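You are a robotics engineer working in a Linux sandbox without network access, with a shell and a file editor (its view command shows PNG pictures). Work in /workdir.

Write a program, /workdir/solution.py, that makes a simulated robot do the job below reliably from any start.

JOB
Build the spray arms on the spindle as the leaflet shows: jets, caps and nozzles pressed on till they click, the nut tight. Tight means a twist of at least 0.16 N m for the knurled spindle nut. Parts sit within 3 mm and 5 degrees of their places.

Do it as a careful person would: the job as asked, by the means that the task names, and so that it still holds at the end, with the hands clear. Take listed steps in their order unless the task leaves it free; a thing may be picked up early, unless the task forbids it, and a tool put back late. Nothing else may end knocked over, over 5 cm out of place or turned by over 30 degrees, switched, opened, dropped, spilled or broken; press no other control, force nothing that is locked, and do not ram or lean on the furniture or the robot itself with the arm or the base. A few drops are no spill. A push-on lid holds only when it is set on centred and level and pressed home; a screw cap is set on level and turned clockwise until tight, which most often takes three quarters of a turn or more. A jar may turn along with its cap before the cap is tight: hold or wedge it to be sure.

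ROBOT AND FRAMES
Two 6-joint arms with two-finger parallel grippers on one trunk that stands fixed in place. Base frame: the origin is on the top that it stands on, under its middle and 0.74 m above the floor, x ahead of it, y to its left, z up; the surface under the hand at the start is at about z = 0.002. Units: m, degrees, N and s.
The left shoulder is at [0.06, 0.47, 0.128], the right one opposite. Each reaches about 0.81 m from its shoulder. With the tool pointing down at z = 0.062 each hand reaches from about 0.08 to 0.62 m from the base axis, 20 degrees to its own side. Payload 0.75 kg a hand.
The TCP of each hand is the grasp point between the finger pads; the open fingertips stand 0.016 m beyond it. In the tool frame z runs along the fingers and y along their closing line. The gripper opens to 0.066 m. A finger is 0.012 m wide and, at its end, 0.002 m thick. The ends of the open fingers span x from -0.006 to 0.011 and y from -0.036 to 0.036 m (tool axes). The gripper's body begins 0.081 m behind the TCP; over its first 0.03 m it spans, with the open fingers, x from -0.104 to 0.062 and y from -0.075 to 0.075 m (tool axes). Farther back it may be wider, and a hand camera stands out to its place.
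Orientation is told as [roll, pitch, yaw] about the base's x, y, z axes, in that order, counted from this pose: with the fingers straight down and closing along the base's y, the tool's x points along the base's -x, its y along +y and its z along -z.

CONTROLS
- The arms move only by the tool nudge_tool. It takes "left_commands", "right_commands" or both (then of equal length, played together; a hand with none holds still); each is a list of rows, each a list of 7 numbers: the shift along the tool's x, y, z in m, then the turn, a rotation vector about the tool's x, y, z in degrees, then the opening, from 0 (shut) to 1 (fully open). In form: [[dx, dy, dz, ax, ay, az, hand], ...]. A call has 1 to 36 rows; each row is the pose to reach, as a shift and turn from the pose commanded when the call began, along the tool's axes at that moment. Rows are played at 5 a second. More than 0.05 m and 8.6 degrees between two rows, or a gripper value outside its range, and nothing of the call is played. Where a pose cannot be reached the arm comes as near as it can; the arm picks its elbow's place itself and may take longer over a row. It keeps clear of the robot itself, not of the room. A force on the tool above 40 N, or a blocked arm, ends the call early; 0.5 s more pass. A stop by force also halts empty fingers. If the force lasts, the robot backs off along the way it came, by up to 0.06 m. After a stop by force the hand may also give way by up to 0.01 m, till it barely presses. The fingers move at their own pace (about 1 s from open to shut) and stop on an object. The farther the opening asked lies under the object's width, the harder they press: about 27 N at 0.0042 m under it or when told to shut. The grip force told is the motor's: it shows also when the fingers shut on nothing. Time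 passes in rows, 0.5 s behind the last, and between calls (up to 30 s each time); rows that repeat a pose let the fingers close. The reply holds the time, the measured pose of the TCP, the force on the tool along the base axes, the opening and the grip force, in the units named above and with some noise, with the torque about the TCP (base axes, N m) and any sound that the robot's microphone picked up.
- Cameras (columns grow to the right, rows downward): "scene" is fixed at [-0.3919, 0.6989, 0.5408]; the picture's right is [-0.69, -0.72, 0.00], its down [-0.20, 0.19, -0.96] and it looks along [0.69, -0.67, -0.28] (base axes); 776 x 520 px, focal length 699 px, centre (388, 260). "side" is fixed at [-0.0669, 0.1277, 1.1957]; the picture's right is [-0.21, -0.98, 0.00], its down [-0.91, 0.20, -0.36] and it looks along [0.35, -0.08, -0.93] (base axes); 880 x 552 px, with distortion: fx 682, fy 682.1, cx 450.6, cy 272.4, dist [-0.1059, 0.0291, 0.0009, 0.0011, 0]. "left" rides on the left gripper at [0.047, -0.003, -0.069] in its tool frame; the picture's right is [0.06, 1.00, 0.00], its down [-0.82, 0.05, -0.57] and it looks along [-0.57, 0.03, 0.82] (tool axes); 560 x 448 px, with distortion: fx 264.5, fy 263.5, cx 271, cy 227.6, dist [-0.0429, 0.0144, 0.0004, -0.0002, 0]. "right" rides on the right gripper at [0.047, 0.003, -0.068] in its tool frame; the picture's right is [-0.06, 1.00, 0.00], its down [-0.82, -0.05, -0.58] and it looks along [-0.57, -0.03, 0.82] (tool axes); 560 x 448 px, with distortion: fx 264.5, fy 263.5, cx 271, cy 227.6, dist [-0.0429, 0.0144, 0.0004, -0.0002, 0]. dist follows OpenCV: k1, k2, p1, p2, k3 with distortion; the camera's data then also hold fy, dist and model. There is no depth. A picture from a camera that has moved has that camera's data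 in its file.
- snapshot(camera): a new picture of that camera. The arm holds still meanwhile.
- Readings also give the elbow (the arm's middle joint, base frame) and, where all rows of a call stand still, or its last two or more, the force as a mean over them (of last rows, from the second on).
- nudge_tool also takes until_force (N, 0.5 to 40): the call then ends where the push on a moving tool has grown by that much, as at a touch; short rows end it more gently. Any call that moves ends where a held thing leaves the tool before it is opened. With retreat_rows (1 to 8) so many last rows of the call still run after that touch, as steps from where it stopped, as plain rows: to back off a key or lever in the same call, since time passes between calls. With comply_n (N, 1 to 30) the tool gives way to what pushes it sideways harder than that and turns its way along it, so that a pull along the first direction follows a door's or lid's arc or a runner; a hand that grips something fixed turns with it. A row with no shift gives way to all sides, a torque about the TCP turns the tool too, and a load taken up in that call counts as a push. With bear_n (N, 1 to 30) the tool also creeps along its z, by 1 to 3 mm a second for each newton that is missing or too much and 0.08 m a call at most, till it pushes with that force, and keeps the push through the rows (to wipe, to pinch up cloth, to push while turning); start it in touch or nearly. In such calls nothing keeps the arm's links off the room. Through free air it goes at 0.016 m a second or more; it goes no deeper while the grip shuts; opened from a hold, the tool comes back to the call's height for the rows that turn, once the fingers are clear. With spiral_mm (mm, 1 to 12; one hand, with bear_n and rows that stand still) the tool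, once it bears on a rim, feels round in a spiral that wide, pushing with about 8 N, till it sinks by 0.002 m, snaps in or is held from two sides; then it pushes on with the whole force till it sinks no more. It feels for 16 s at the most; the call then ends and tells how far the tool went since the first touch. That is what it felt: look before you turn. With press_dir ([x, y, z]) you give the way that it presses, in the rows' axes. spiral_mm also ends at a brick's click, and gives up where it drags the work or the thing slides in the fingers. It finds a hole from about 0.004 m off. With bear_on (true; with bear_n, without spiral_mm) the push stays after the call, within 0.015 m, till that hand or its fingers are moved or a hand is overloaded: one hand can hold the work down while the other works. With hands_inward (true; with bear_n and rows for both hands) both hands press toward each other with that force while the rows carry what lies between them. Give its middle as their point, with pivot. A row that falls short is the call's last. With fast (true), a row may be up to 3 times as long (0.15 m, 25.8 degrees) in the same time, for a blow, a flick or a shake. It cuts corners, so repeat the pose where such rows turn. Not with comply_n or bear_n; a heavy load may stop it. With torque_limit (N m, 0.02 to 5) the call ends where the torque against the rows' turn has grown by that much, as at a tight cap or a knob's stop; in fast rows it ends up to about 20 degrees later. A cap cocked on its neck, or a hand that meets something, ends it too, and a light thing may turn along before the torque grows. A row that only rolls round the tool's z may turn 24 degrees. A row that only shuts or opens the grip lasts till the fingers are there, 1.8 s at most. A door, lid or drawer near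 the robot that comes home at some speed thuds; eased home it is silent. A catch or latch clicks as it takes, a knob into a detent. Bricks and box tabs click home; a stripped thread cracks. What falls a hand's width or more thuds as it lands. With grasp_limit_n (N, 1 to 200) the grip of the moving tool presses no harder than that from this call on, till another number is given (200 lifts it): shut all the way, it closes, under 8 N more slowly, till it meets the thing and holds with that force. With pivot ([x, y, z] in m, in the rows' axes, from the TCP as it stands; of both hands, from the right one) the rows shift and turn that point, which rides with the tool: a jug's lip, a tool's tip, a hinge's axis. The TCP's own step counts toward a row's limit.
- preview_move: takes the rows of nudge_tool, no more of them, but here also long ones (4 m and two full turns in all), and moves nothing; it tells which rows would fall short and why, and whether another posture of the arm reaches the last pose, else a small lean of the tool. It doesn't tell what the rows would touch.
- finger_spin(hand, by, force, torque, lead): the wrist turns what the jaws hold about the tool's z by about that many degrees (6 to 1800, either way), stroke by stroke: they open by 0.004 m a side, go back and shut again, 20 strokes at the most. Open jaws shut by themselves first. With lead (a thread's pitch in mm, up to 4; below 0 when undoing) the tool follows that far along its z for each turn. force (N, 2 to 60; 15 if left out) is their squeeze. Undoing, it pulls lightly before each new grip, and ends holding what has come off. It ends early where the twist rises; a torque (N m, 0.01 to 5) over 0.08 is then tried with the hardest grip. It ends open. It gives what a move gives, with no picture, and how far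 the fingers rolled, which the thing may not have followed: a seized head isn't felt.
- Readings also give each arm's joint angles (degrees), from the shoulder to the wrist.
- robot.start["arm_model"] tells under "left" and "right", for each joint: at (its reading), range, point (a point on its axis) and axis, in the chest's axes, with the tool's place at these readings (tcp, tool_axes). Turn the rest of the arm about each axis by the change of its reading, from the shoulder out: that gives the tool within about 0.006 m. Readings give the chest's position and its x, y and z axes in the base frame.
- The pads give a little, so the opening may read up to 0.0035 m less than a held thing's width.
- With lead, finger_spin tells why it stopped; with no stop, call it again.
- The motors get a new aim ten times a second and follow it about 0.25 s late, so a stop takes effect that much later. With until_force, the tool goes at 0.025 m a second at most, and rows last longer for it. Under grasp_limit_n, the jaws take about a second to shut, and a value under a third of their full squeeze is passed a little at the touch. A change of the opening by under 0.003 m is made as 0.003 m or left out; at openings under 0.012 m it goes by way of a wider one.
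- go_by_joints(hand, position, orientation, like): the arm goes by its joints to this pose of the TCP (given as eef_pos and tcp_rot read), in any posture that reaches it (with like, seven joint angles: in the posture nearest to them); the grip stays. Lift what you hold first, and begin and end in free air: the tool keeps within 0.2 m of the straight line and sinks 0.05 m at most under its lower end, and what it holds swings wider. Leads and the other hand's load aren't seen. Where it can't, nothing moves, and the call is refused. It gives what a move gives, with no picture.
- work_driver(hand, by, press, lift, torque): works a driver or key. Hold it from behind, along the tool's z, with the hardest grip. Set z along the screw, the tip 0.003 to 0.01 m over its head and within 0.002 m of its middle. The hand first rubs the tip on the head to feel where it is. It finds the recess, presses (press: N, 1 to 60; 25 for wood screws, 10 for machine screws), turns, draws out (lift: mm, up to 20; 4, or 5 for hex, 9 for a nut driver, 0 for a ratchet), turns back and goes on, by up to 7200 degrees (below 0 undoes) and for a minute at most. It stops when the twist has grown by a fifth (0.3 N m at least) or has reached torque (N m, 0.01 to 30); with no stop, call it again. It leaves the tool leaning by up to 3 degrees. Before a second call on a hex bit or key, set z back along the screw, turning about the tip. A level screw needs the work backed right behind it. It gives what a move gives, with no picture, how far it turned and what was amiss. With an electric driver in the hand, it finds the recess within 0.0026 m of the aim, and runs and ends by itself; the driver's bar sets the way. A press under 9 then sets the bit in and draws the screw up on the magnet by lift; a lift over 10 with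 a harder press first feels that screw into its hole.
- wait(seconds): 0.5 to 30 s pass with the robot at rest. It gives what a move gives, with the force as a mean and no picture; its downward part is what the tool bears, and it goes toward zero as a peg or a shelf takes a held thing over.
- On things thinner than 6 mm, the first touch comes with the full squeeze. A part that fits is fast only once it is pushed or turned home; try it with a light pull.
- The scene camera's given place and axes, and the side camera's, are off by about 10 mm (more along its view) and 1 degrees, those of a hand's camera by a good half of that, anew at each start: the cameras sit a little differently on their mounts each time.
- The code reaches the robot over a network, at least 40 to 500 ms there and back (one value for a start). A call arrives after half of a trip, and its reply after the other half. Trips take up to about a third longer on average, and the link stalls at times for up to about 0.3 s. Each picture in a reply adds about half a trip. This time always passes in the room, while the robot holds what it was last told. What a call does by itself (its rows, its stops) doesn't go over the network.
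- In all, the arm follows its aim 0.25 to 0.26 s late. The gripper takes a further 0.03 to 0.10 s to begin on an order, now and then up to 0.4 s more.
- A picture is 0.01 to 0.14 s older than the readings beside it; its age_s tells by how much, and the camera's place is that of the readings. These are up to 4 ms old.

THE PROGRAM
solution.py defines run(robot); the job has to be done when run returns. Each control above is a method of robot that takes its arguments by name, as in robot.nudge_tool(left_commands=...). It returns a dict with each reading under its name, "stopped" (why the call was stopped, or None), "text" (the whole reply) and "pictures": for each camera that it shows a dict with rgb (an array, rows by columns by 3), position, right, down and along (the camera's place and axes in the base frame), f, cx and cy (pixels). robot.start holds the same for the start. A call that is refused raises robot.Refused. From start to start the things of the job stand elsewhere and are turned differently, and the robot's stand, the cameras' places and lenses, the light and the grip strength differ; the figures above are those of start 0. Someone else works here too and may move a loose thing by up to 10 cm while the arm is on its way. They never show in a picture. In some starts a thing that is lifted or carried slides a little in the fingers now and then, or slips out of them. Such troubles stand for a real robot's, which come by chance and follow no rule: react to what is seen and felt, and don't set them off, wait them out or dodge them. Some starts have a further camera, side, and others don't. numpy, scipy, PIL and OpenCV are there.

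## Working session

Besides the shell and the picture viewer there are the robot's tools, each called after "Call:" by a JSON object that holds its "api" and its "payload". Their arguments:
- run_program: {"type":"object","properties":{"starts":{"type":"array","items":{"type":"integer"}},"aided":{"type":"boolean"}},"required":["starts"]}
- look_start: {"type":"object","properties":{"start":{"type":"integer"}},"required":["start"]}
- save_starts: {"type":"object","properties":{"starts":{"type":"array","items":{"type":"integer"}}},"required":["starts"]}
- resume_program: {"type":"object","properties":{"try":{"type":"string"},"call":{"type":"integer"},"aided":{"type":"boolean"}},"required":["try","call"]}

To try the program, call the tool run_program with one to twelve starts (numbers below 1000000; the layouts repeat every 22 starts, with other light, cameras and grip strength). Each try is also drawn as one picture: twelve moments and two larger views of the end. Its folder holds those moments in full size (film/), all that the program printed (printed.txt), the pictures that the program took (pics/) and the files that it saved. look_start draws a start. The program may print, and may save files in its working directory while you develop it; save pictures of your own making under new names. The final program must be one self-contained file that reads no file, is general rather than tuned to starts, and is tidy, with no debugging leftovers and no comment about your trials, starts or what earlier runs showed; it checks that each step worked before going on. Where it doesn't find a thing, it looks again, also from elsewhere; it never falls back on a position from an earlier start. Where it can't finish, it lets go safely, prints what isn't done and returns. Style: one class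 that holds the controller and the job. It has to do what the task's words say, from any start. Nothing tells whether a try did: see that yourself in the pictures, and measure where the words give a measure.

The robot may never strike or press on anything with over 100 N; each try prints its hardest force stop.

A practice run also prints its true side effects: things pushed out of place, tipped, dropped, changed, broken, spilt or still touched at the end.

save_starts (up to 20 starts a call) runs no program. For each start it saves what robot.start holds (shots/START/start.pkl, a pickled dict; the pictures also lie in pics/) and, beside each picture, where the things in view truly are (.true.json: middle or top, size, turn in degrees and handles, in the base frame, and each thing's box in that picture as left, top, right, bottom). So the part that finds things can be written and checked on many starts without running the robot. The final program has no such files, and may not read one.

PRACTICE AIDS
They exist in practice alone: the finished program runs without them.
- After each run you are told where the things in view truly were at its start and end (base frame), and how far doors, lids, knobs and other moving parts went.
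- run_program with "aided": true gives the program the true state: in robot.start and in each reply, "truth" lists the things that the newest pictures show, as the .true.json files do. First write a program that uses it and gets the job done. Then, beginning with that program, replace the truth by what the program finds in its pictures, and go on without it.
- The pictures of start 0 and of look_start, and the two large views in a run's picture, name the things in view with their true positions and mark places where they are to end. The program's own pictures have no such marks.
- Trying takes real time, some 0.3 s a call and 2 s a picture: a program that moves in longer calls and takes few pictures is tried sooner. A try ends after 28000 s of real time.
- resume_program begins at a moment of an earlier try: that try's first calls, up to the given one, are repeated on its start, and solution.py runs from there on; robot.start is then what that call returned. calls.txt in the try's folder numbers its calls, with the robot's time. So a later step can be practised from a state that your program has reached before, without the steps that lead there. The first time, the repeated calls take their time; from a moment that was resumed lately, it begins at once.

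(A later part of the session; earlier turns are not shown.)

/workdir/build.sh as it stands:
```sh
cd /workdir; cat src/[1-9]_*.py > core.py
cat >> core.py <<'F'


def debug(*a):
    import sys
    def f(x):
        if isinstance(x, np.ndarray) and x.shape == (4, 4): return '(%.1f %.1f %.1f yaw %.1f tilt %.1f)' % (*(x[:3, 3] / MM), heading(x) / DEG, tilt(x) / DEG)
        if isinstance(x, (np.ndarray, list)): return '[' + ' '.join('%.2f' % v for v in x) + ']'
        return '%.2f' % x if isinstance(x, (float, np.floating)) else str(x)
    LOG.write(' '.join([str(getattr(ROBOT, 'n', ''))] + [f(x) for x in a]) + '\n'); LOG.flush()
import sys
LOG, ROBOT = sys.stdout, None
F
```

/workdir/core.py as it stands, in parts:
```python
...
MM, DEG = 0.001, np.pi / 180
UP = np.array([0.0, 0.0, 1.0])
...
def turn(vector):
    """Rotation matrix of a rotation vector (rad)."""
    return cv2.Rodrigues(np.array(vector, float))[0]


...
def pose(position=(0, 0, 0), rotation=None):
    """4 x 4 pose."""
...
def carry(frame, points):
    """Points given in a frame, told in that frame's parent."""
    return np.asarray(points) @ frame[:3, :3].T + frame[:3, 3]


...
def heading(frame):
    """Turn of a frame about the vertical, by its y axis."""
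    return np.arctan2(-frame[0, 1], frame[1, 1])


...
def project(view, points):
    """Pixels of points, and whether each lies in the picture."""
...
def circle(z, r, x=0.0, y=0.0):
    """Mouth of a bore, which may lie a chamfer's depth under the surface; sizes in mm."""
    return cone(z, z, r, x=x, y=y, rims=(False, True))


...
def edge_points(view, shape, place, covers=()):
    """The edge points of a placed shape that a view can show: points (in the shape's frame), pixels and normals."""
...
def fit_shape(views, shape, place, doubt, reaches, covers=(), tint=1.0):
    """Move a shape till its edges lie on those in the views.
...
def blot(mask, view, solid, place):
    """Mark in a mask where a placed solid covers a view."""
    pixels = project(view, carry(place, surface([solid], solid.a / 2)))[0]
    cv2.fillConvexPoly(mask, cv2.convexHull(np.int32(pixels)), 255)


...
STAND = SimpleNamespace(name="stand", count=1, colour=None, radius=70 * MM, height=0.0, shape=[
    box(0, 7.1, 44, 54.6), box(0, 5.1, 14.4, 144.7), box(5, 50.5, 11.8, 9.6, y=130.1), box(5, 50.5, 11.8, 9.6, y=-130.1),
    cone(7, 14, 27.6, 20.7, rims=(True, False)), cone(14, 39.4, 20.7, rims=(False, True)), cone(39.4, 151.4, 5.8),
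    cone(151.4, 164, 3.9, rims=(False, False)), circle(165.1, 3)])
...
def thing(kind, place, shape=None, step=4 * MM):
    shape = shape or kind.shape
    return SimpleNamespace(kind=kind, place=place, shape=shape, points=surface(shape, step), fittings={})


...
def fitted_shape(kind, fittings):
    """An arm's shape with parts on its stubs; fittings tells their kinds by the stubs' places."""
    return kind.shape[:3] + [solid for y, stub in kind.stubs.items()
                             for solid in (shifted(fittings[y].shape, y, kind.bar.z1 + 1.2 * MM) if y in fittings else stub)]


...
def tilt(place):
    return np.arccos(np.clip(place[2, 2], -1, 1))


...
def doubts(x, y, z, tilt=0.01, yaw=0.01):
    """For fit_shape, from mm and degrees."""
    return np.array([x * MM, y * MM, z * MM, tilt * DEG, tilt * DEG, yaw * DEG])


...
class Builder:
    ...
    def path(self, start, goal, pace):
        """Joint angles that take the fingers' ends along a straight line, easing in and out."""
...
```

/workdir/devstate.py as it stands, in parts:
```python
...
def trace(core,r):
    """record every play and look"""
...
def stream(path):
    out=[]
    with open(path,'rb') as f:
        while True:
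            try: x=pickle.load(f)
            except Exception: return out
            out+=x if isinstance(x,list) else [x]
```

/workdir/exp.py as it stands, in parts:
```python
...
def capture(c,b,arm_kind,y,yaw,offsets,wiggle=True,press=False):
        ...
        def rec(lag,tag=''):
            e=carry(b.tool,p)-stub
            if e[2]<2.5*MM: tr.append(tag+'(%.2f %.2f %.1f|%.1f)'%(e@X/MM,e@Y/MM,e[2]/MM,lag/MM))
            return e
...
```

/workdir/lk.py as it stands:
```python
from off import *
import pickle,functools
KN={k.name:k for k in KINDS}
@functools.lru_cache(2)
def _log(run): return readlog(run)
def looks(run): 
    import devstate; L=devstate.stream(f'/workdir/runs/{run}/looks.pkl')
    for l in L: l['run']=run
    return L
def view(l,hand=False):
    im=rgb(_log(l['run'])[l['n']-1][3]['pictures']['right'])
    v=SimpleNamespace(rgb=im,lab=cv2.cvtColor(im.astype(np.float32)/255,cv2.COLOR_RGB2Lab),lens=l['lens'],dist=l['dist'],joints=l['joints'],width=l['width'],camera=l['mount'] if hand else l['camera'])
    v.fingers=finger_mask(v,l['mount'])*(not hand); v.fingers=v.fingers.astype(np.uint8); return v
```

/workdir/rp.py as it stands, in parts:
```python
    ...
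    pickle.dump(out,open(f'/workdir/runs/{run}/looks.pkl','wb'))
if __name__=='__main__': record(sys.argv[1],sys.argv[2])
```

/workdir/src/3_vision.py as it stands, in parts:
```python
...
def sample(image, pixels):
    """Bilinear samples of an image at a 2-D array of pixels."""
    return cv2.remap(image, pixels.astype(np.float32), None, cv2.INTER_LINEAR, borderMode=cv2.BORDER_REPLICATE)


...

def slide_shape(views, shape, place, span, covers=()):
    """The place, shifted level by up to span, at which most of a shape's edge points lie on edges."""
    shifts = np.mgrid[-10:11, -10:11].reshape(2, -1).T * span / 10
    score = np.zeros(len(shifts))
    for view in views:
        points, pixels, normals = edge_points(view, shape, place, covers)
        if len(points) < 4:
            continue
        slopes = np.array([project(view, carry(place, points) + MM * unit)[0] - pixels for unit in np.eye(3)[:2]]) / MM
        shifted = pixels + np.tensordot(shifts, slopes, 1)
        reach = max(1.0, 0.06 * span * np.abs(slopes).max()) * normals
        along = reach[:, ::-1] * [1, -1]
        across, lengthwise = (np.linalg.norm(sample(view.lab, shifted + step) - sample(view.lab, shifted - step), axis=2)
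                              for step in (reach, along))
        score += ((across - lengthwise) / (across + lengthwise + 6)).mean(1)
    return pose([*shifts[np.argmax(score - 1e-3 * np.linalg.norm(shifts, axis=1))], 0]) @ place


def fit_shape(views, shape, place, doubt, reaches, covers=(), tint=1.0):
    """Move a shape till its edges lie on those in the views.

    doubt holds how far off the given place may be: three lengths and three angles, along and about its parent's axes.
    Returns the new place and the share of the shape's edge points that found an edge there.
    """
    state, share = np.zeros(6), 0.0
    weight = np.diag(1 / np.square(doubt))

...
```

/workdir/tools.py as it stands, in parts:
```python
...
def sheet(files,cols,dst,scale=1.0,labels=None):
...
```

```bash
cd /workdir; grep "TRY\|bear\|SHIFT\|STOP" $(ls -d runs/* | tail -1)/debug.txt | cut -c1-300
```

```text
34   TRY arm 0.52 (335.4 -219.1 111.8 yaw 88.9 tilt 1.0)
34 TRY 0 0 held [3.04 1.03 20.62] (0.25 -0.45 0.5|-3.7) (-0.18 -0.10 -2.0|-1.9) (-1.17 0.70 -3.3|-0.1) (-1.24 0.61 -3.8|1.3) (-1.34 0.70 -4.0|3.0) W(-1.10 0.06 -4.5|0.0) (-1.21 0.30 -4.5|3.0) SEEN [-2.00 2.59 -2.67]
57   TRY arm 0.58 (336.6 -220.1 112.0 yaw 88.5 tilt 0.5)
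57 TRY 1 0 held [3.09 0.99 20.39] (0.45 0.39 1.5|-0.5) (-0.57 -1.33 -2.6|-3.2) (-0.70 -0.16 -3.3|0.0) (-0.53 -0.19 -4.9|0.6) (-0.52 0.00 -5.1|2.4) (-0.83 0.00 -5.7|3.8) SEEN [0.31 -0.29 -5.54]
75   TRY arm 0.49 (335.4 -221.2 112.0 yaw 88.9 tilt 0.6)
75 TRY -1 0 held [3.02 1.03 20.60] (-0.15 0.22 -0.5|-2.7) (-0.52 0.61 -1.6|-0.7) (-0.34 1.97 -2.2|0.7) (-0.23 1.94 -5.3|0.4) (-0.23 1.94 -5.4|2.4) (-0.29 2.20 -6.1|3.1) SEEN [-1.17 1.68 -6.50]
103   TRY arm 0.57 (335.9 -221.1 112.0 yaw 89.9 tilt 0.1)
103 TRY 0 1 held [3.11 1.01 20.39] (-0.12 1.40 -0.3|-1.2) (0.05 1.97 -1.6|-1.1) (0.16 1.90 -3.7|-1.5) (0.36 2.29 -4.4|0.6) (0.31 3.70 -5.0|2.1) (0.11 3.48 -6.1|1.9) (0.11 3.58 -6.4|3.7) SEEN [-0.34 1.60 -6.24]
125   TRY arm 0.53 (335.4 -221.3 112.0 yaw 90.7 tilt 0.6)
125 TRY 0 -1 held [3.32 1.06 20.41] (0.16 -1.08 -0.4|-2.4) (0.03 -1.01 -1.9|-1.1) (-0.04 -0.62 -3.5|-0.3) (-0.04 -0.23 -3.9|1.3) (-0.12 1.28 -5.2|-0.7) (0.04 2.30 -5.9|1.3) (0.13 2.53 -6.2|3.5) SEEN [-1.12 1.48 -7.24]
145   TRY arm 0.60 (336.2 -219.8 111.9 yaw 90.4 tilt 0.9)
145 TRY 0 0 held [3.39 1.07 20.02] (-0.19 -0.22 0.9|-0.5) (-0.35 -0.16 -0.2|0.1) (0.04 -0.73 -3.5|-1.1) (-0.21 -0.12 -3.9|0.8) (-0.23 -0.49 -5.2|1.1) (-0.33 -0.39 -5.6|2.8) (0.00 0.11 -6.3|4.1) SEEN [0.20 -0.17 -5.08]
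146   bear 6 [435.41 -219.30 132.23] 12.40 0
147   bear 10 [435.61 -219.11 131.03] 16.40 0
148   bear 14 [435.49 -219.40 130.35] 19.20 0
149   bear 18 [435.56 -219.39 125.78] 19.10 1
151   TRY arm 0.48 (335.4 -221.0 111.7 yaw 90.8 tilt 2.4)
151 TRY pressed True [0.19 1.16 -8.09] (3.1 0.9 20.2 yaw 0.0 tilt 178.8)
183   TRY arm 0.35 (335.7 -219.9 112.2 yaw 90.6 tilt 0.6)
183 TRY 0 0 held [4.22 1.06 19.50] (0.10 0.22 2.0|1.4) (-0.31 0.68 -0.9|0.2) (-0.25 0.43 -2.5|0.9) (-0.20 0.74 -3.1|1.7) (-0.08 1.05 -3.6|3.2) W(-0.22 1.32 -3.7|0.0) W(-0.30 1.87 -3.8|0.0) (-0.11 2.29 -3.7|3.4) SEEN [-0.28 1.02 -3.52]
184   bear 6 [236.88 -220.73 135.65] 9.40 0
185   bear 10 [236.88 -220.63 135.55] 12.40 0
186   bear 14 [236.65 -220.23 135.08] 19.50 0
187   bear 18 [237.10 -220.73 134.30] 20.90 0
188   bear 22 [237.05 -220.69 132.23] 20.40 0
189   bear 26 [236.89 -219.43 131.65] 37.40 0
190 STOP stopped in row 3 (right hand): the force on the tool passed its limit at 40 N (the readings are from after the stop); the commanded pose is now the measured one [-0.30 0.10 3.70]
191   bear 30 [237.07 -219.26 132.90] 0.90 0
193   SHIFT 0.93 [0.89 0.46 -1.79] [-7.92 0.30 -56.75]
193   TRY arm 0.38 (336.4 -220.4 112.4 yaw 90.1 tilt 1.7)
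193 TRY pressed False [0.32 1.37 0.07] (5.2 1.2 17.4 yaw 0.0 tilt 172.1)
223   TRY arm 0.47 (336.7 -219.2 112.3 yaw 93.0 tilt 1.6)
223 TRY 0 0 held [3.31 0.98 18.37] (-0.19 0.07 0.4|-1.1) (-0.92 0.74 -0.4|0.1) (-0.76 0.23 -1.4|1.2) (-0.75 0.19 -1.5|2.9) (-0.73 0.18 -1.5|4.6) W(-1.45 0.29 -1.9|0.0) W(-2.00 0.57 -2.0|0.0) (-2.01 0.71 -2.1|4.1) SEEN [-1.36 0.16 -2.05]
224   bear 6 [392.90 -217.32 134.48] 12.90 0
225   bear 10 [392.84 -217.24 133.71] 12.00 0
226   bear 14 [392.97 -217.16 133.19] 22.40 0
227   bear 18 [393.11 -217.23 132.78] 27.40 0
228   bear 22 [393.11 -217.42 132.58] 28.70 0
229   bear 26 [392.76 -218.13 125.83] 21.40 0
230 STOP stopped in row 3 (right hand): the force on the tool passed its limit at 40 N (the readings are from after the stop); the commanded pose is now the measured one [-4.40 -3.10 1.00]
231   bear 30 [392.50 -217.96 126.71] 0.60 0
233   SHIFT 0.29 [-1.16 0.25 -0.45] [8.40 0.10 -56.68]
```

```bash
cd /workdir; cat > tmp/pv.py <<'E'
import sys; sys.path.insert(0,'/workdir')
from lk import *
def armshape(s): 
    k=KN[s[0]]; return fitted_shape(k,{y:KN[n] for y,n in s[2].items()})
def show(run,ns,out='tmp/o.png',cols=4,Z=4):
    L=[l for l in looks(run) if l['held']]; ims=[]; lab=[]
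    for n in ns:
        l=min(L,key=lambda l:abs(l['n']-n)); v=view(l); s=l['stack'][-1]
        hp=l['tool']@l['held'][1]
        for so in KN[l['held'][0]].shape: blot(v.fingers,v,so,hp)
        v.fingers=cv2.dilate(v.fingers,np.ones((5,5),np.uint8))
        pl,sh=fit_shape([v],armshape(s),s[1],doubts(1,1,.7,tilt=.4,yaw=2),(6,4,2,1.5))
        im=cv2.resize(v.rgb[:,:,::-1],None,fx=Z,fy=Z,interpolation=cv2.INTER_CUBIC)
        v.fingers*=0
        for shp,p,c in ((armshape(s),pl,(255,0,255)),(KN[l['held'][0]].shape,hp,(0,0,255))):
            for u in edge_points(v,shp,p)[1]: cv2.circle(im,tuple(((u+.5)*Z).astype(int)),1,c,-1)
        u=project(v,hp[:3,3])[0]*Z; ims.append(im[max(0,int(u[1])-420):int(u[1])+200,int(u[0])-200:int(u[0])+200]); lab.append('%d %.2f'%(l['n'],sh))
    sheet(ims,cols,out,1,lab)
if __name__=='__main__': show(sys.argv[1],[int(a) for a in sys.argv[2:]])
E
python -c "
from lk import *
print([l['n'] for l in looks('028_start8')])"; python tmp/pv.py 028_start8 20 34 62 75 170 183 210 223
```

```text
[3, 5, 12, 15, 18, 34, 39, 57, 60, 75, 82, 103, 108, 125, 129, 145, 151, 154, 157, 159, 161, 164, 168, 183, 193, 196, 198, 200, 202, 205, 208, 223, 233]
```

View /workdir/tmp/o.png

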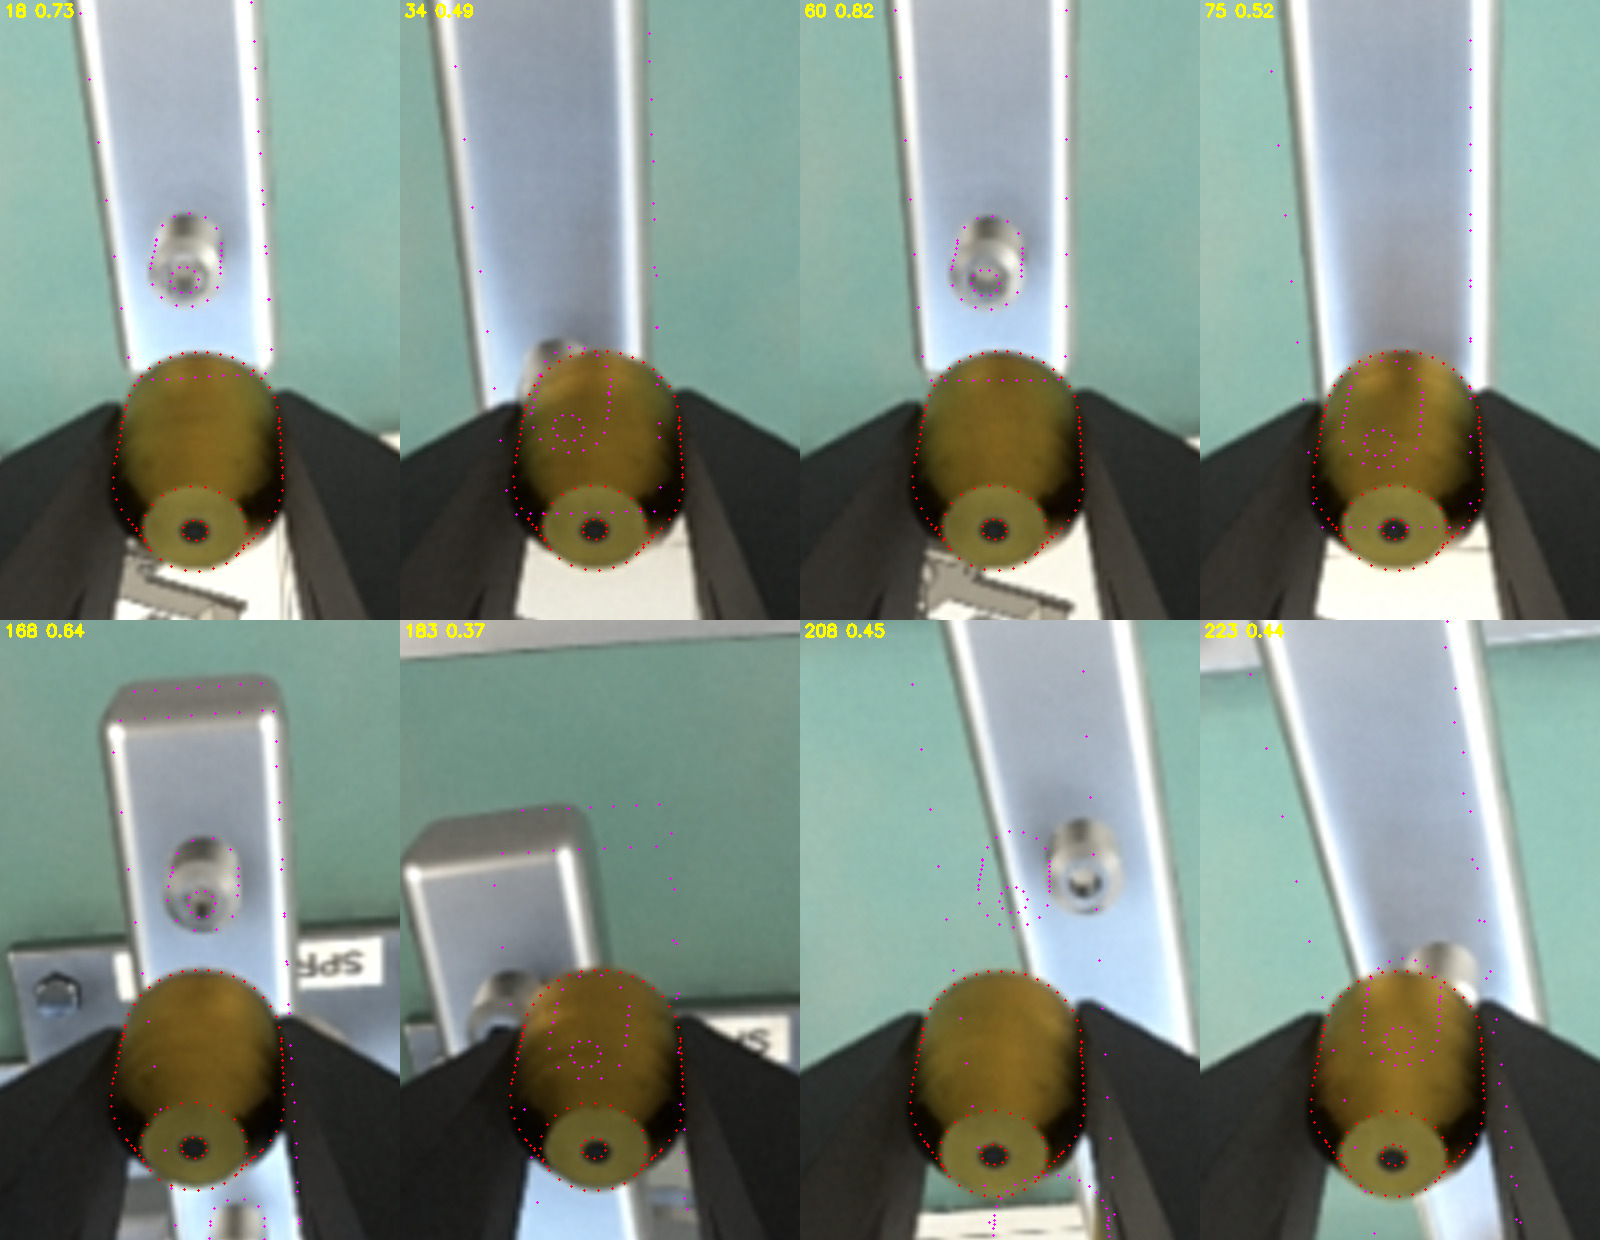

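```bash
cd /workdir; grep "track" runs/027_start15/debug.txt | cut -c1-80 | head -24; cat > tmp/enc.py <<'E'
import sys; sys.path.insert(0,'/workdir')
from lk import *
# visual vs encoder drift between consecutive looks, by optical flow on the static bench / stand
def drift(run,pairs):
    L={l['n']:l for l in looks(run)}
    for a,b in pairs:
        va,vb=view(L[a]),view(L[b]); out=[]
        for v in(va,vb):
            pl,sh=fit_shape([v],STAND.shape,L[a]['stand'],doubts(2,2,.3),(5,3,2,1.5),[thing(KN[s[0]],s[1]) for s in L[a]['stack']])
            out.append('%s %.2f'%((pl[:3,3]-L[a]['stand'][:3,3])/MM,sh))
        print(a,b,*out)
ns=[l['n'] for l in looks('027_start15') if l['fn']=='capture']; drift('027_start15',list(zip(ns[::2],ns[1::2])))
drift('028_start8',[(18,34),(39,57),(60,75),(82,103),(108,125),(129,145),(168,183),(208,223)])
E
python tmp/enc.py
```

```text
14   track 0.67 1 (344.9 -234.6 51.6 yaw 0.4 tilt 0.1)
29   track 0.69 1 (345.9 -235.4 52.1 yaw -0.4 tilt 0.5)
32   track 0.70 1 (344.9 -234.8 51.7 yaw 0.7 tilt 0.1)
47   track 0.68 1 (345.6 -235.5 51.9 yaw -0.0 tilt 0.5)
50   track 0.68 1 (345.3 -235.2 51.3 yaw 0.1 tilt 0.2)
75   track 0.69 1 (346.2 -235.5 52.3 yaw -0.2 tilt 0.3)
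82   track 0.71 1 (344.8 -235.3 51.2 yaw 0.7 tilt 0.2)
92   track 0.70 1 (345.9 -235.5 52.2 yaw -0.4 tilt 0.4)
95   track 0.70 1 (345.3 -235.1 51.2 yaw 0.4 tilt 0.1)
114   track 0.70 1 (345.2 -235.8 51.8 yaw -0.5 tilt 0.5)
117   track 0.65 1 (344.7 -235.0 52.0 yaw 0.7 tilt 0.1)
131   track 0.68 1 (346.0 -235.6 52.1 yaw 0.0 tilt 0.5)
134   track 0.68 1 (344.9 -235.2 51.6 yaw 0.6 tilt 0.2)
150   track 0.71 1 (346.0 -235.4 52.4 yaw -0.6 tilt 0.4)
153   track 0.65 1 (345.3 -235.0 51.4 yaw -0.0 tilt 0.2)
172   track 0.67 1 (345.9 -235.6 52.1 yaw -0.7 tilt 0.4)
176   track 0.69 1 (345.0 -235.3 51.5 yaw -0.1 tilt 0.2)
193   track 0.73 1 (345.4 -235.4 51.9 yaw -0.4 tilt 0.5)
198   track 0.72 1 (344.3 -235.0 52.1 yaw 0.2 tilt 0.1)
219   track 0.67 1 (346.1 -235.2 52.5 yaw -0.7 tilt 0.3)
226   track 0.65 1 (344.5 -235.0 51.7 yaw 1.6 tilt 0.2)
241   track 0.77 1 (344.8 -235.5 52.0 yaw 2.8 tilt 0.3)
244   track 0.63 1 (345.0 -234.9 51.9 yaw 3.4 tilt 0.1)
259   track 0.60 1 (347.2 -235.2 52.6 yaw 0.7 tilt 0.4)
14 29 [-0.37  0.43 -0.22] 0.76 [-0.28  0.16 -0.18] 0.81
32 47 [-0.34  0.5  -0.25] 0.73 [-0.5   0.42 -0.18] 0.79
50 75 [-0.35  0.47 -0.22] 0.76 [-0.37  0.32 -0.17] 0.81
82 92 [-0.44  0.43 -0.22] 0.73 [-0.55  0.3  -0.18] 0.80
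95 114 [-0.21  0.47 -0.22] 0.74 [-0.57  0.07 -0.19] 0.75
117 131 [-0.26  0.53 -0.23] 0.74 [-0.37  0.31 -0.16] 0.83
134 150 [-0.36  0.43 -0.2 ] 0.70 [-0.37  0.24 -0.15] 0.84
153 172 [-0.31  0.45 -0.19] 0.77 [-0.49  0.27 -0.17] 0.83
176 193 [-0.38  0.44 -0.19] 0.74 [-0.47  0.26 -0.19] 0.79
198 219 [-0.37  0.49 -0.21] 0.69 [-0.5   0.38 -0.16] 0.88
226 241 [-0.34  0.22 -0.25] 0.69 [-0.43  0.06 -0.19] 0.83
244 259 [-0.3   0.37 -0.23] 0.74 [-0.27  0.35 -0.14] 0.86
262 280 [-0.5   0.28 -0.22] 0.76 [-0.47  0.46 -0.15] 0.82
283 305 [-0.19  0.43 -0.21] 0.81 [-0.34  0.34 -0.13] 0.84
311 327 [-0.19 -1.05 -0.08] 0.67 [-0.17 -0.54 -0.02] 0.81
331 350 [-0.06 -0.8  -0.06] 0.73 [-0.4  -0.62  0.  ] 0.66
354 367 [ 0.09 -0.78 -0.01] 0.71 [-0.06 -0.69 -0.01] 0.72
370 383 [-0.05 -0.73 -0.03] 0.66 [-0.12 -0.5  -0.02] 0.72
387 397 [ 0.03 -0.84 -0.06] 0.81 [-0.05 -0.87 -0.  ] 0.59
400 416 [-0.17 -0.65 -0.04] 0.76 [-0.18 -0.79 -0.  ] 0.52
18 34 [-0.13  0.32 -0.  ] 0.79 [ 0.26  0.17 -0.06] 0.90
39 57 [ 0.12  0.09 -0.02] 0.84 [ 0.24  0.07 -0.06] 0.87
60 75 [-0.01  0.28 -0.01] 0.79 [ 0.23  0.18 -0.07] 0.93
82 103 [ 0.3   0.42 -0.  ] 0.80 [-0.05  0.15 -0.08] 0.86
108 125 [-0.2   0.31 -0.  ] 0.96 [ 0.18  0.19 -0.05] 0.92
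129 145 [-0.42  0.39 -0.  ] 0.86 [ 0.21  0.17 -0.06] 0.89
168 183 [-0.19  0.03  0.2 ] 0.76 [-0.02  0.1   0.22] 0.78
208 223 [ 0.04 -0.1  -0.08] 0.81 [ 0.29 -0.03 -0.14] 0.87
```

```bash
cd /workdir; python - <<'E'
p='src/3_vision.py'; s=open(p).read()
a=s.index("def slide_shape"); b=s.index("def fit_shape")
s=s[:a]+'''def edge_scores(view, pixels, reach):
    """For each row of pixels, how well they lie on edges; reach holds the steps across those edges."""
    across, lengthwise = (np.linalg.norm(sample(view.lab, pixels + step) - sample(view.lab, pixels - step), axis=2)
                          for step in (reach, reach[:, ::-1] * [1, -1]))
    return ((across - lengthwise) / (across + lengthwise + 6)).mean(1)


def slide_shape(views, shape, place, span, covers=()):
    """The place, shifted level by up to span, at which most of a shape's edge points lie on edges."""
    shifts = np.mgrid[-10:11, -10:11].reshape(2, -1).T * span / 10
    score = np.zeros(len(shifts))
    for view in views:
        points, pixels, normals = edge_points(view, shape, place, covers)
        if len(points) >= 4:
            slopes = np.array([project(view, carry(place, points) + MM * unit)[0] - pixels for unit in np.eye(3)[:2]]) / MM
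            score += edge_scores(view, pixels + np.tensordot(shifts, slopes, 1), max(1.0, 0.06 * span * np.abs(slopes).max()) * normals)
    return pose([*shifts[np.argmax(score - 1e-3 * np.linalg.norm(shifts, axis=1))], 0]) @ place


def swing_shape(view, shape, place, span, covers):
    """The place, turned about its axis by up to span, at which most of a shape's edge points lie on edges."""
    ranked = [(-1.0, place)]
    for coarse in np.arange(-span, span + DEG, 6 * DEG):
        points, _, normals = edge_points(view, shape, place @ pose(rotation=turn(coarse * UP)), covers)
        outer = np.hypot(*points[:, :2].T) > 25 * MM
        if outer.sum() >= 20:
            places = [place @ pose(rotation=turn((coarse + fine) * UP)) for fine in np.arange(-3, 3, 0.2) * DEG]
            pixels = np.array([project(view, carry(turned, points[outer]))[0] for turned in places])
            ranked += zip(edge_scores(view, pixels, 2 * normals[outer]), places)
    return max(ranked, key=lambda pair: pair[0])[1]


'''+s[b:]
open(p,'w').write(s)
E
sh build.sh
cat > tmp/trk.py <<'E'
import sys,time; sys.path.insert(0,'/workdir')
from lk import *
def armshape(s): 
    k=KN[s[0]]; return fitted_shape(k,{y:KN[n] for y,n in s[2].items()})
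def prep(l):
    v=view(l)
    if l['held']:
        for so in KN[l['held'][0]].shape: blot(v.fingers,v,so,l['tool']@l['held'][1])
        v.fingers=cv2.dilate(v.fingers,np.ones((5,5),np.uint8))
    return v
def trk(l,span=18,tint=1):
    v=prep(l); s=l['stack'][-1]; cov=[thing(STAND,l['stand'])]+[thing(KN[t[0]],t[1],armshape(t) if KN[t[0]].stubs else None,step=.05) for t in l['stack'][:-1]]
    p0=swing_shape(v,armshape(s),s[1],span*DEG,cov)
    pl,sh=fit_shape([v],armshape(s),p0,doubts(.6,.6,.4,tilt=.3,yaw=1),(2.5,2,1.5),cov,tint)
    return v,s,p0,pl,sh
if __name__=='__main__':
    run=sys.argv[1]; ims=[]; lab=[]; Z=3
    for l in looks(run):
        if str(l['n']) in sys.argv[2:]:
            t=time.time(); v,s,p0,pl,sh=trk(l); print(l['n'],'%.2fs'%(time.time()-t),'%.1f %.1f %.1f'%(heading(s[1])/DEG,heading(p0)/DEG,heading(pl)/DEG),(pl[:3,3]-s[1][:3,3])/MM,'%.2f %.2f'%(tilt(pl)/DEG,sh))
            im=cv2.resize(v.rgb[:,:,::-1],None,fx=Z,fy=Z,interpolation=cv2.INTER_CUBIC)
            for u in edge_points(v,armshape(s),pl)[1]: cv2.circle(im,tuple(((u+.5)*Z).astype(int)),1,(255,0,255),-1)
            ims.append(im[100:700,600:920]); lab.append('%d %.2f'%(l['n'],sh))
    sheet(ims,6,'tmp/o.png',1,lab)
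E
python tmp/trk.py 028_start8 18 34 57 75 103 125 145 168 183 193 208 223
```

```text
18 0.16s 91.4 91.4 91.4 [0.16 0.16 0.08] 0.10 0.73
34 0.06s 91.4 89.2 88.7 [ 0.57  0.14 -0.12] 0.18 0.59
57 0.05s 88.6 89.0 88.7 [ 0.59 -0.05  0.03] 0.03 0.69
75 0.06s 88.0 89.8 89.4 [ 0.5  -0.    0.04] 0.04 0.47
103 0.05s 88.3 90.9 90.2 [ 0.38  0.28 -0.02] 0.05 0.85
125 0.05s 89.5 91.5 90.8 [ 0.28  0.23 -0.1 ] 0.15 0.49
145 0.05s 90.5 91.3 90.5 [ 0.45  0.27 -0.09] 0.13 0.65
168 0.06s 90.8 91.2 91.1 [-0.06 -0.1  -0.06] 0.73 0.69
183 0.06s 91.1 95.1 94.7 [-0.02 -0.01 -0.1 ] 0.15 0.48
193 0.06s 90.6 94.8 94.3 [-0.28 -0.06 -0.31] 0.03 0.54
208 0.06s 90.1 97.9 98.0 [ 0.53  0.09 -0.02] 0.21 0.89
223 0.05s 93.1 97.7 97.4 [ 0.24 -0.05 -0.18] 0.29 0.71
```

View /workdir/tmp/o.png

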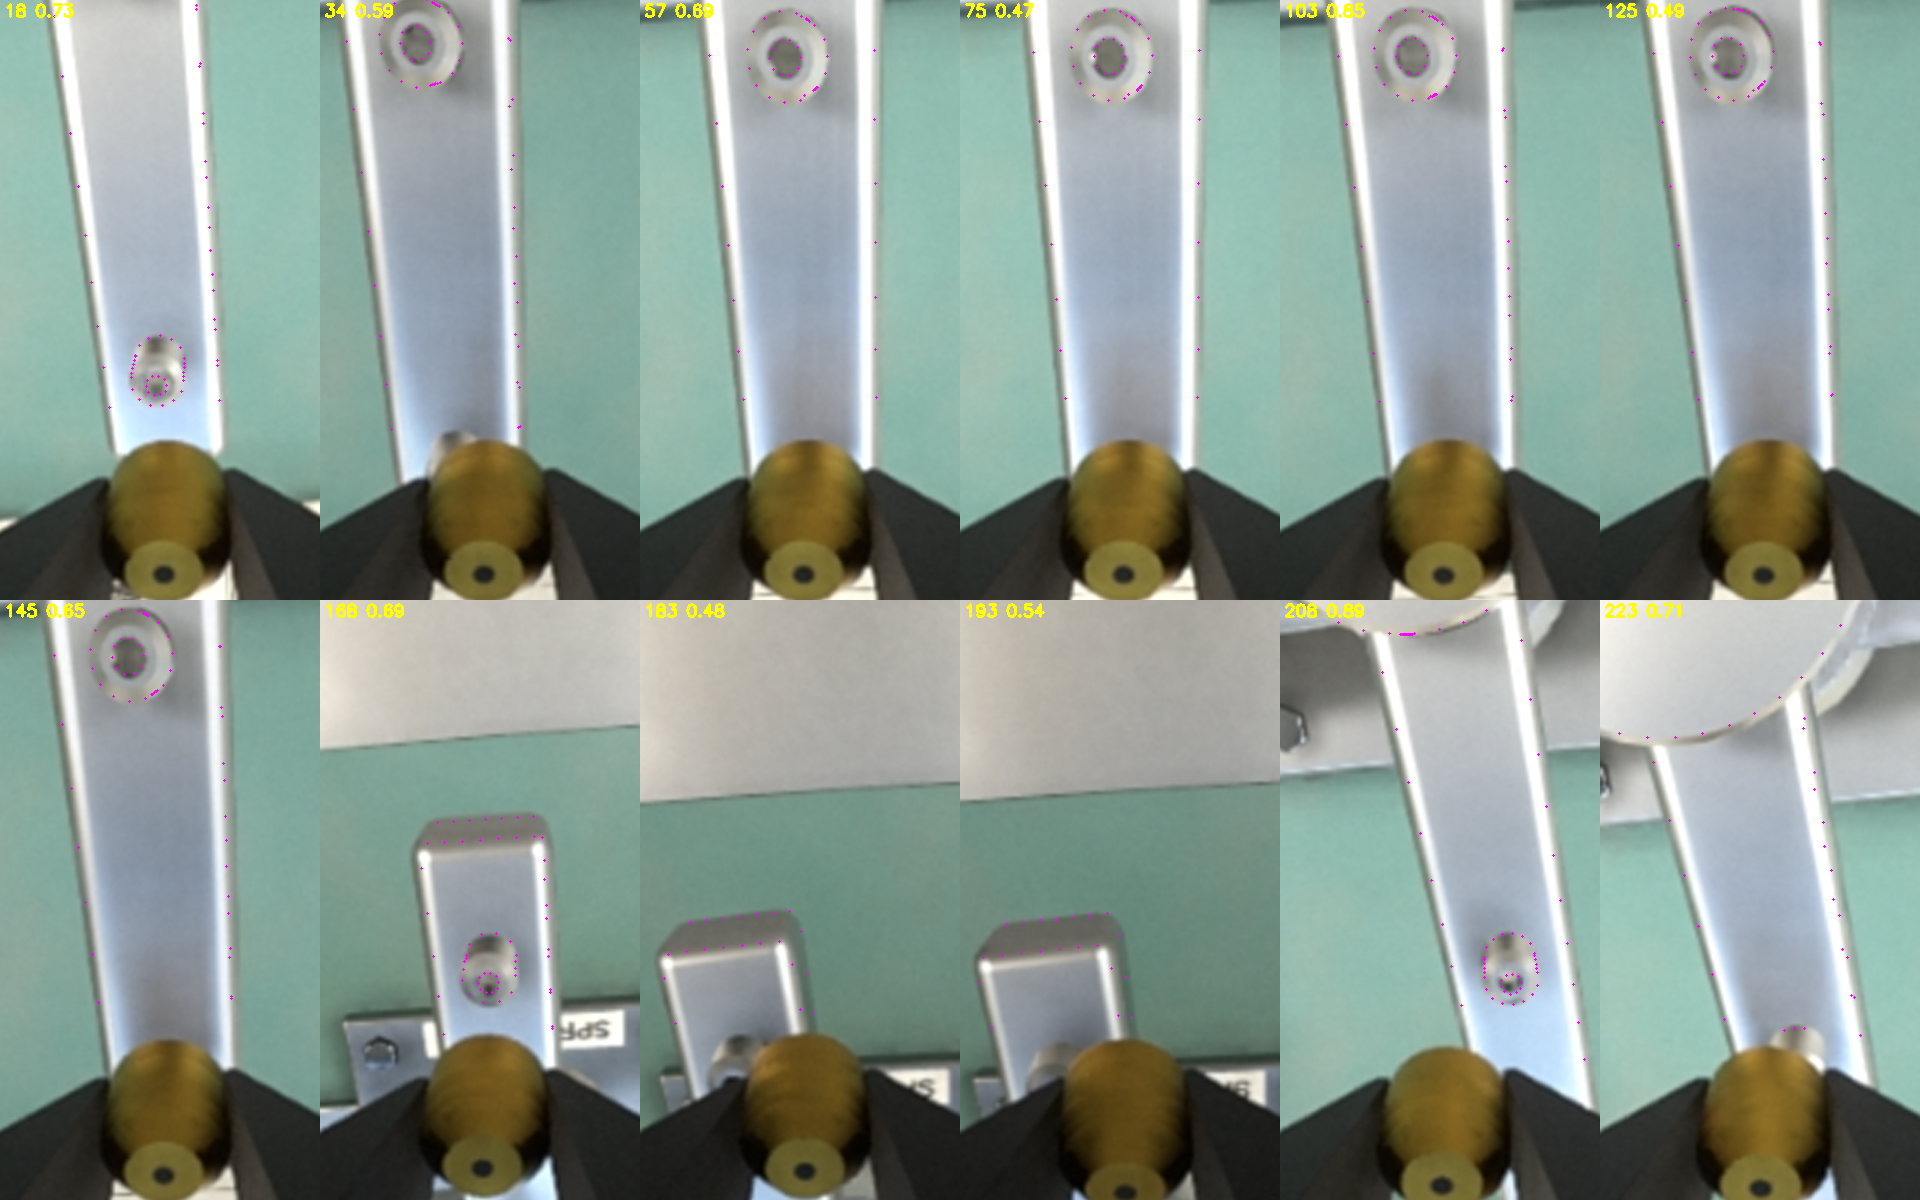

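```bash
cd /workdir; python - <<'E'
import devstate,numpy as np
np.set_printoptions(precision=2,suppress=True,linewidth=200,formatter={'float':lambda v:'%6.2f'%v})
D=np.pi/180
T=devstate.stream('runs/028_start8/trace.pkl')
for t in T:
    if 15<=t['n']<=34 or 166<=t['n']<=183 or 39<=t['n']<=57: print(t['n'],t['fn'][:6].ljust(6),t['tips']*1000,(t['aim']-t['joints'])/D,t['force'])
print(T[20]['band']/D)
E
grep -n "stub\|track" runs/028_start8/debug.txt | cut -c1-120 | head -30
```

```text
15 move   [436.17 -219.38 163.51] [ -0.01  -0.30  -0.87  -0.02   0.18  -0.24] [-11.2, -7.4, -4.2]
16 move   [444.72 -217.07 151.24] [ -0.12  -0.22  -0.86  -0.02  -0.31  -0.41] [-11.2, -6.3, -2.8]
18 move   [435.85 -219.42 144.98] [  0.16  -1.66  -0.15  -0.09  -0.05   0.14] [13.7, 9.7, 2.7]
19 slacke [435.81 -219.93 144.64] [  0.04  -0.35  -0.85   0.02   0.28   0.11] [-2.2, -0.8, 0.9]
20 trim   [435.46 -219.49 145.30] [  0.06  -0.61  -0.63   0.05   0.01   0.17] [-10.6, -6.7, -4.5]
21 trim   [435.66 -218.33 146.25] [  0.03  -0.67  -0.35  -0.08  -0.10   0.17] [-7.4, -5.0, -2.5]
22 trim   [434.80 -219.19 146.14] [  0.03  -0.64  -0.42  -0.08  -0.03   0.18] [0.5, 1.3, 1.3]
23 trim   [435.33 -219.52 146.10] [  0.04  -0.67  -0.38   0.06  -0.09   0.17] [-2.4, -2.0, 0.2]
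24 trim   [435.22 -219.09 146.12] [  0.03  -0.66  -0.39  -0.01  -0.03   0.16] [-4.2, -2.0, -0.6]
25 sink   [435.83 -218.89 144.72] [  0.05  -0.19  -0.43  -0.01   0.16   0.17] [-0.8, -0.3, 3.7]
26 sink   [435.18 -219.42 139.99] [  0.06  -0.61  -0.33  -0.01  -0.22   0.19] [-9.0, -7.0, -3.2]
27 sink   [435.62 -219.05 137.51] [  0.06  -0.39  -0.28  -0.03  -0.14   0.19] [-2.9, -2.6, 1.7]
28 sink   [436.58 -218.24 136.19] [  0.03  -0.15  -0.35  -0.01   0.27   0.23] [0.9, -0.1, 5.5]
29 sink   [436.66 -218.33 135.71] [  0.07   0.02  -0.33  -0.06   0.24   0.28] [-6.8, -4.4, 1.9]
30 sink   [436.75 -218.23 135.52] [  0.07   0.24  -0.31  -0.06   0.26   0.27] [-1.4, 0.1, 7.6]
31 captur [436.55 -218.86 134.96] [  0.14  -0.01  -0.04  -0.11  -0.21   0.28] [-7.1, -3.8, 5.9]
32 sink   [436.66 -218.63 134.98] [  0.17   0.24  -0.03  -0.19  -0.16   0.31] [-4.3, -2.9, 6.7]
34 move   [437.76 -218.94 145.08] [  0.16  -1.79  -1.08   0.04   0.56   0.29] [0.3, 0.6, -6.2]
39 move   [433.02 -223.67 143.76] [  0.07  -1.57  -0.40   0.07   0.03   0.03] [12.7, 8.4, 1.4]
40 slacke [432.39 -223.11 143.82] [  0.04  -0.48  -0.61  -0.15   0.07  -0.04] [0.7, 1.5, 1.0]
41 trim   [433.92 -222.96 143.79] [ -0.04  -0.54  -0.62   0.03   0.18  -0.19] [-0.5, -0.1, 1.0]
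42 trim   [433.38 -223.09 143.89] [ -0.07  -0.54  -0.60  -0.10   0.02  -0.22] [-4.2, -1.7, -0.2]
43 trim   [433.58 -223.20 143.79] [ -0.05  -0.56  -0.59  -0.18   0.04  -0.10] [-4.5, -2.1, 0.0]
44 trim   [433.56 -223.91 143.69] [  0.01  -0.59  -0.57  -0.10  -0.06  -0.13] [-3.8, -2.3, -1.3]
45 sink   [433.71 -224.03 141.81] [  0.04  -0.26  -0.59  -0.12  -0.03  -0.10] [-7.4, -5.6, -1.8]
46 trim   [433.82 -222.84 142.08] [  0.05  -0.56  -0.51  -0.18   0.05  -0.07] [-3.4, -2.5, -1.2]
47 trim   [433.37 -223.20 142.06] [  0.00  -0.60  -0.46  -0.06  -0.05  -0.12] [-4.7, -2.6, -1.2]
48 trim   [433.79 -224.02 141.83] [  0.08  -0.62  -0.47  -0.08  -0.07  -0.06] [-6.6, -4.7, -2.0]
49 trim   [433.70 -223.56 141.78] [  0.10  -0.57  -0.55  -0.09   0.07  -0.02] [-7.0, -3.5, -3.1]
50 sink   [434.30 -223.16 140.58] [  0.10  -0.21  -0.52  -0.09   0.21  -0.03] [-1.4, -0.1, 4.0]
51 sink   [435.38 -224.83 136.50] [  0.32  -0.55  -0.42  -0.01   0.06  -0.02] [-9.1, -7.2, -2.6]
52 sink   [435.48 -223.66 135.78] [  0.17  -0.14  -0.39   0.04   0.23  -0.08] [0.9, 0.8, 4.6]
53 sink   [435.32 -223.69 134.20] [  0.18  -0.07  -0.42   0.02   0.22  -0.08] [-6.4, -4.7, 1.3]
54 sink   [435.32 -223.49 134.01] [  0.16   0.16  -0.42   0.02   0.24  -0.10] [-0.7, -0.8, 7.1]
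55 sink   [435.62 -223.48 133.41] [  0.18   0.34  -0.43   0.02   0.31  -0.18] [-1.5, -1.4, 8.1]
57 move   [434.73 -224.29 143.97] [  0.16  -1.59  -1.24   0.09   0.31  -0.02] [-0.3, 0.4, -7.0]
166 move   [245.83 -223.08 150.42] [ -0.09   0.03  -0.91  -0.34  -0.20  -0.04] [-4.4, -4.8, -2.7]
168 move   [236.73 -224.93 144.79] [  0.10  -0.77  -0.25   0.01  -0.20   0.06] [6.0, 8.3, 1.6]
169 move   [236.17 -222.93 145.49] [  0.05   0.06  -0.95   0.09  -0.24  -0.40] [-5.5, -6.9, -2.2]
170 slacke [236.27 -222.85 145.49] [ -0.02  -0.52  -0.49   0.09  -0.23  -0.20] [-0.7, -1.8, -2.6]
171 trim   [236.59 -223.43 145.53] [ -0.06  -0.53  -0.47   0.03  -0.02  -0.08] [0.8, 0.5, -1.0]
172 sink   [236.57 -223.22 144.96] [ -0.03   0.03  -0.49  -0.05   0.03  -0.04] [-1.9, -2.5, 1.4]
173 sink   [236.50 -223.41 143.27] [ -0.03   0.11  -0.51  -0.02  -0.01  -0.06] [-2.5, -2.2, -0.2]
174 sink   [236.66 -222.93 141.32] [  0.00   0.16  -0.56  -0.11   0.16  -0.02] [-0.3, -1.1, 2.8]
175 sink   [237.07 -222.45 138.45] [ -0.00  -0.07  -0.49  -0.10   0.20  -0.04] [-2.0, -2.1, 0.6]
176 sink   [237.03 -222.70 136.88] [  0.04   0.07  -0.55  -0.13   0.22   0.01] [-2.2, -2.8, 0.1]
177 sink   [236.98 -222.38 136.28] [ -0.03   0.21  -0.43  -0.09   0.10  -0.08] [-3.7, -5.2, 3.3]
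178 sink   [236.85 -222.07 135.81] [ -0.03   0.49  -0.42  -0.17   0.13  -0.05] [-3.6, -5.1, 7.4]
179 captur [237.00 -221.79 135.69] [ -0.12   0.22  -0.15  -0.05  -0.16   0.04] [-4.2, -3.4, 7.1]
180 captur [237.08 -221.24 135.54] [ -0.06   0.13  -0.09  -0.20  -0.12   0.03] [-1.1, -0.7, 8.3]
181 sink   [236.89 -220.83 135.65] [ -0.10   0.53  -0.10  -0.26  -0.05   0.20] [-2.1, -0.7, 12.2]
183 bear   [236.88 -220.73 135.65] [ -0.04   0.34  -0.15  -0.10   0.04  -0.08] [-0.7, -0.1, 9.4]
[[ -0.05  -1.82  -0.99  -0.25  -0.24  -0.30]
 [  0.13  -0.14  -0.02   0.20   0.21   0.25]]
8:18   track 0.73 1 (336.2 -219.9 112.1 yaw 91.4 tilt 0.2)
9:18   stub 0.50 [436.31 -217.93 135.86]
14:39   track 0.81 1 (335.8 -220.2 112.1 yaw 88.6 tilt 0.1)
15:39   stub 0.90 [435.63 -222.51 135.72]
20:60   track 0.82 1 (336.5 -219.9 112.2 yaw 88.0 tilt 0.0)
21:60   stub 0.80 [436.17 -223.50 135.87]
26:82   track 0.83 1 (336.8 -219.8 112.3 yaw 88.3 tilt 0.1)
27:82   stub 0.50 [436.83 -223.07 136.09]
32:108   track 0.78 1 (336.5 -219.7 112.0 yaw 89.5 tilt 0.0)
33:108   stub 0.80 [436.38 -220.73 135.66]
38:129   track 0.74 1 (336.1 -219.7 112.0 yaw 90.5 tilt 0.1)
39:129   stub 0.70 [435.96 -218.85 135.63]
57:168   track 0.72 1 (336.3 -220.2 111.7 yaw 91.1 tilt 0.8)
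58:168   stub 0.80 [236.47 -222.12 136.86]
81:208   track 0.54 3 (336.5 -220.1 111.8 yaw 93.1 tilt 0.4)
82:208   stub 0.60 [391.57 -217.07 135.20]
```

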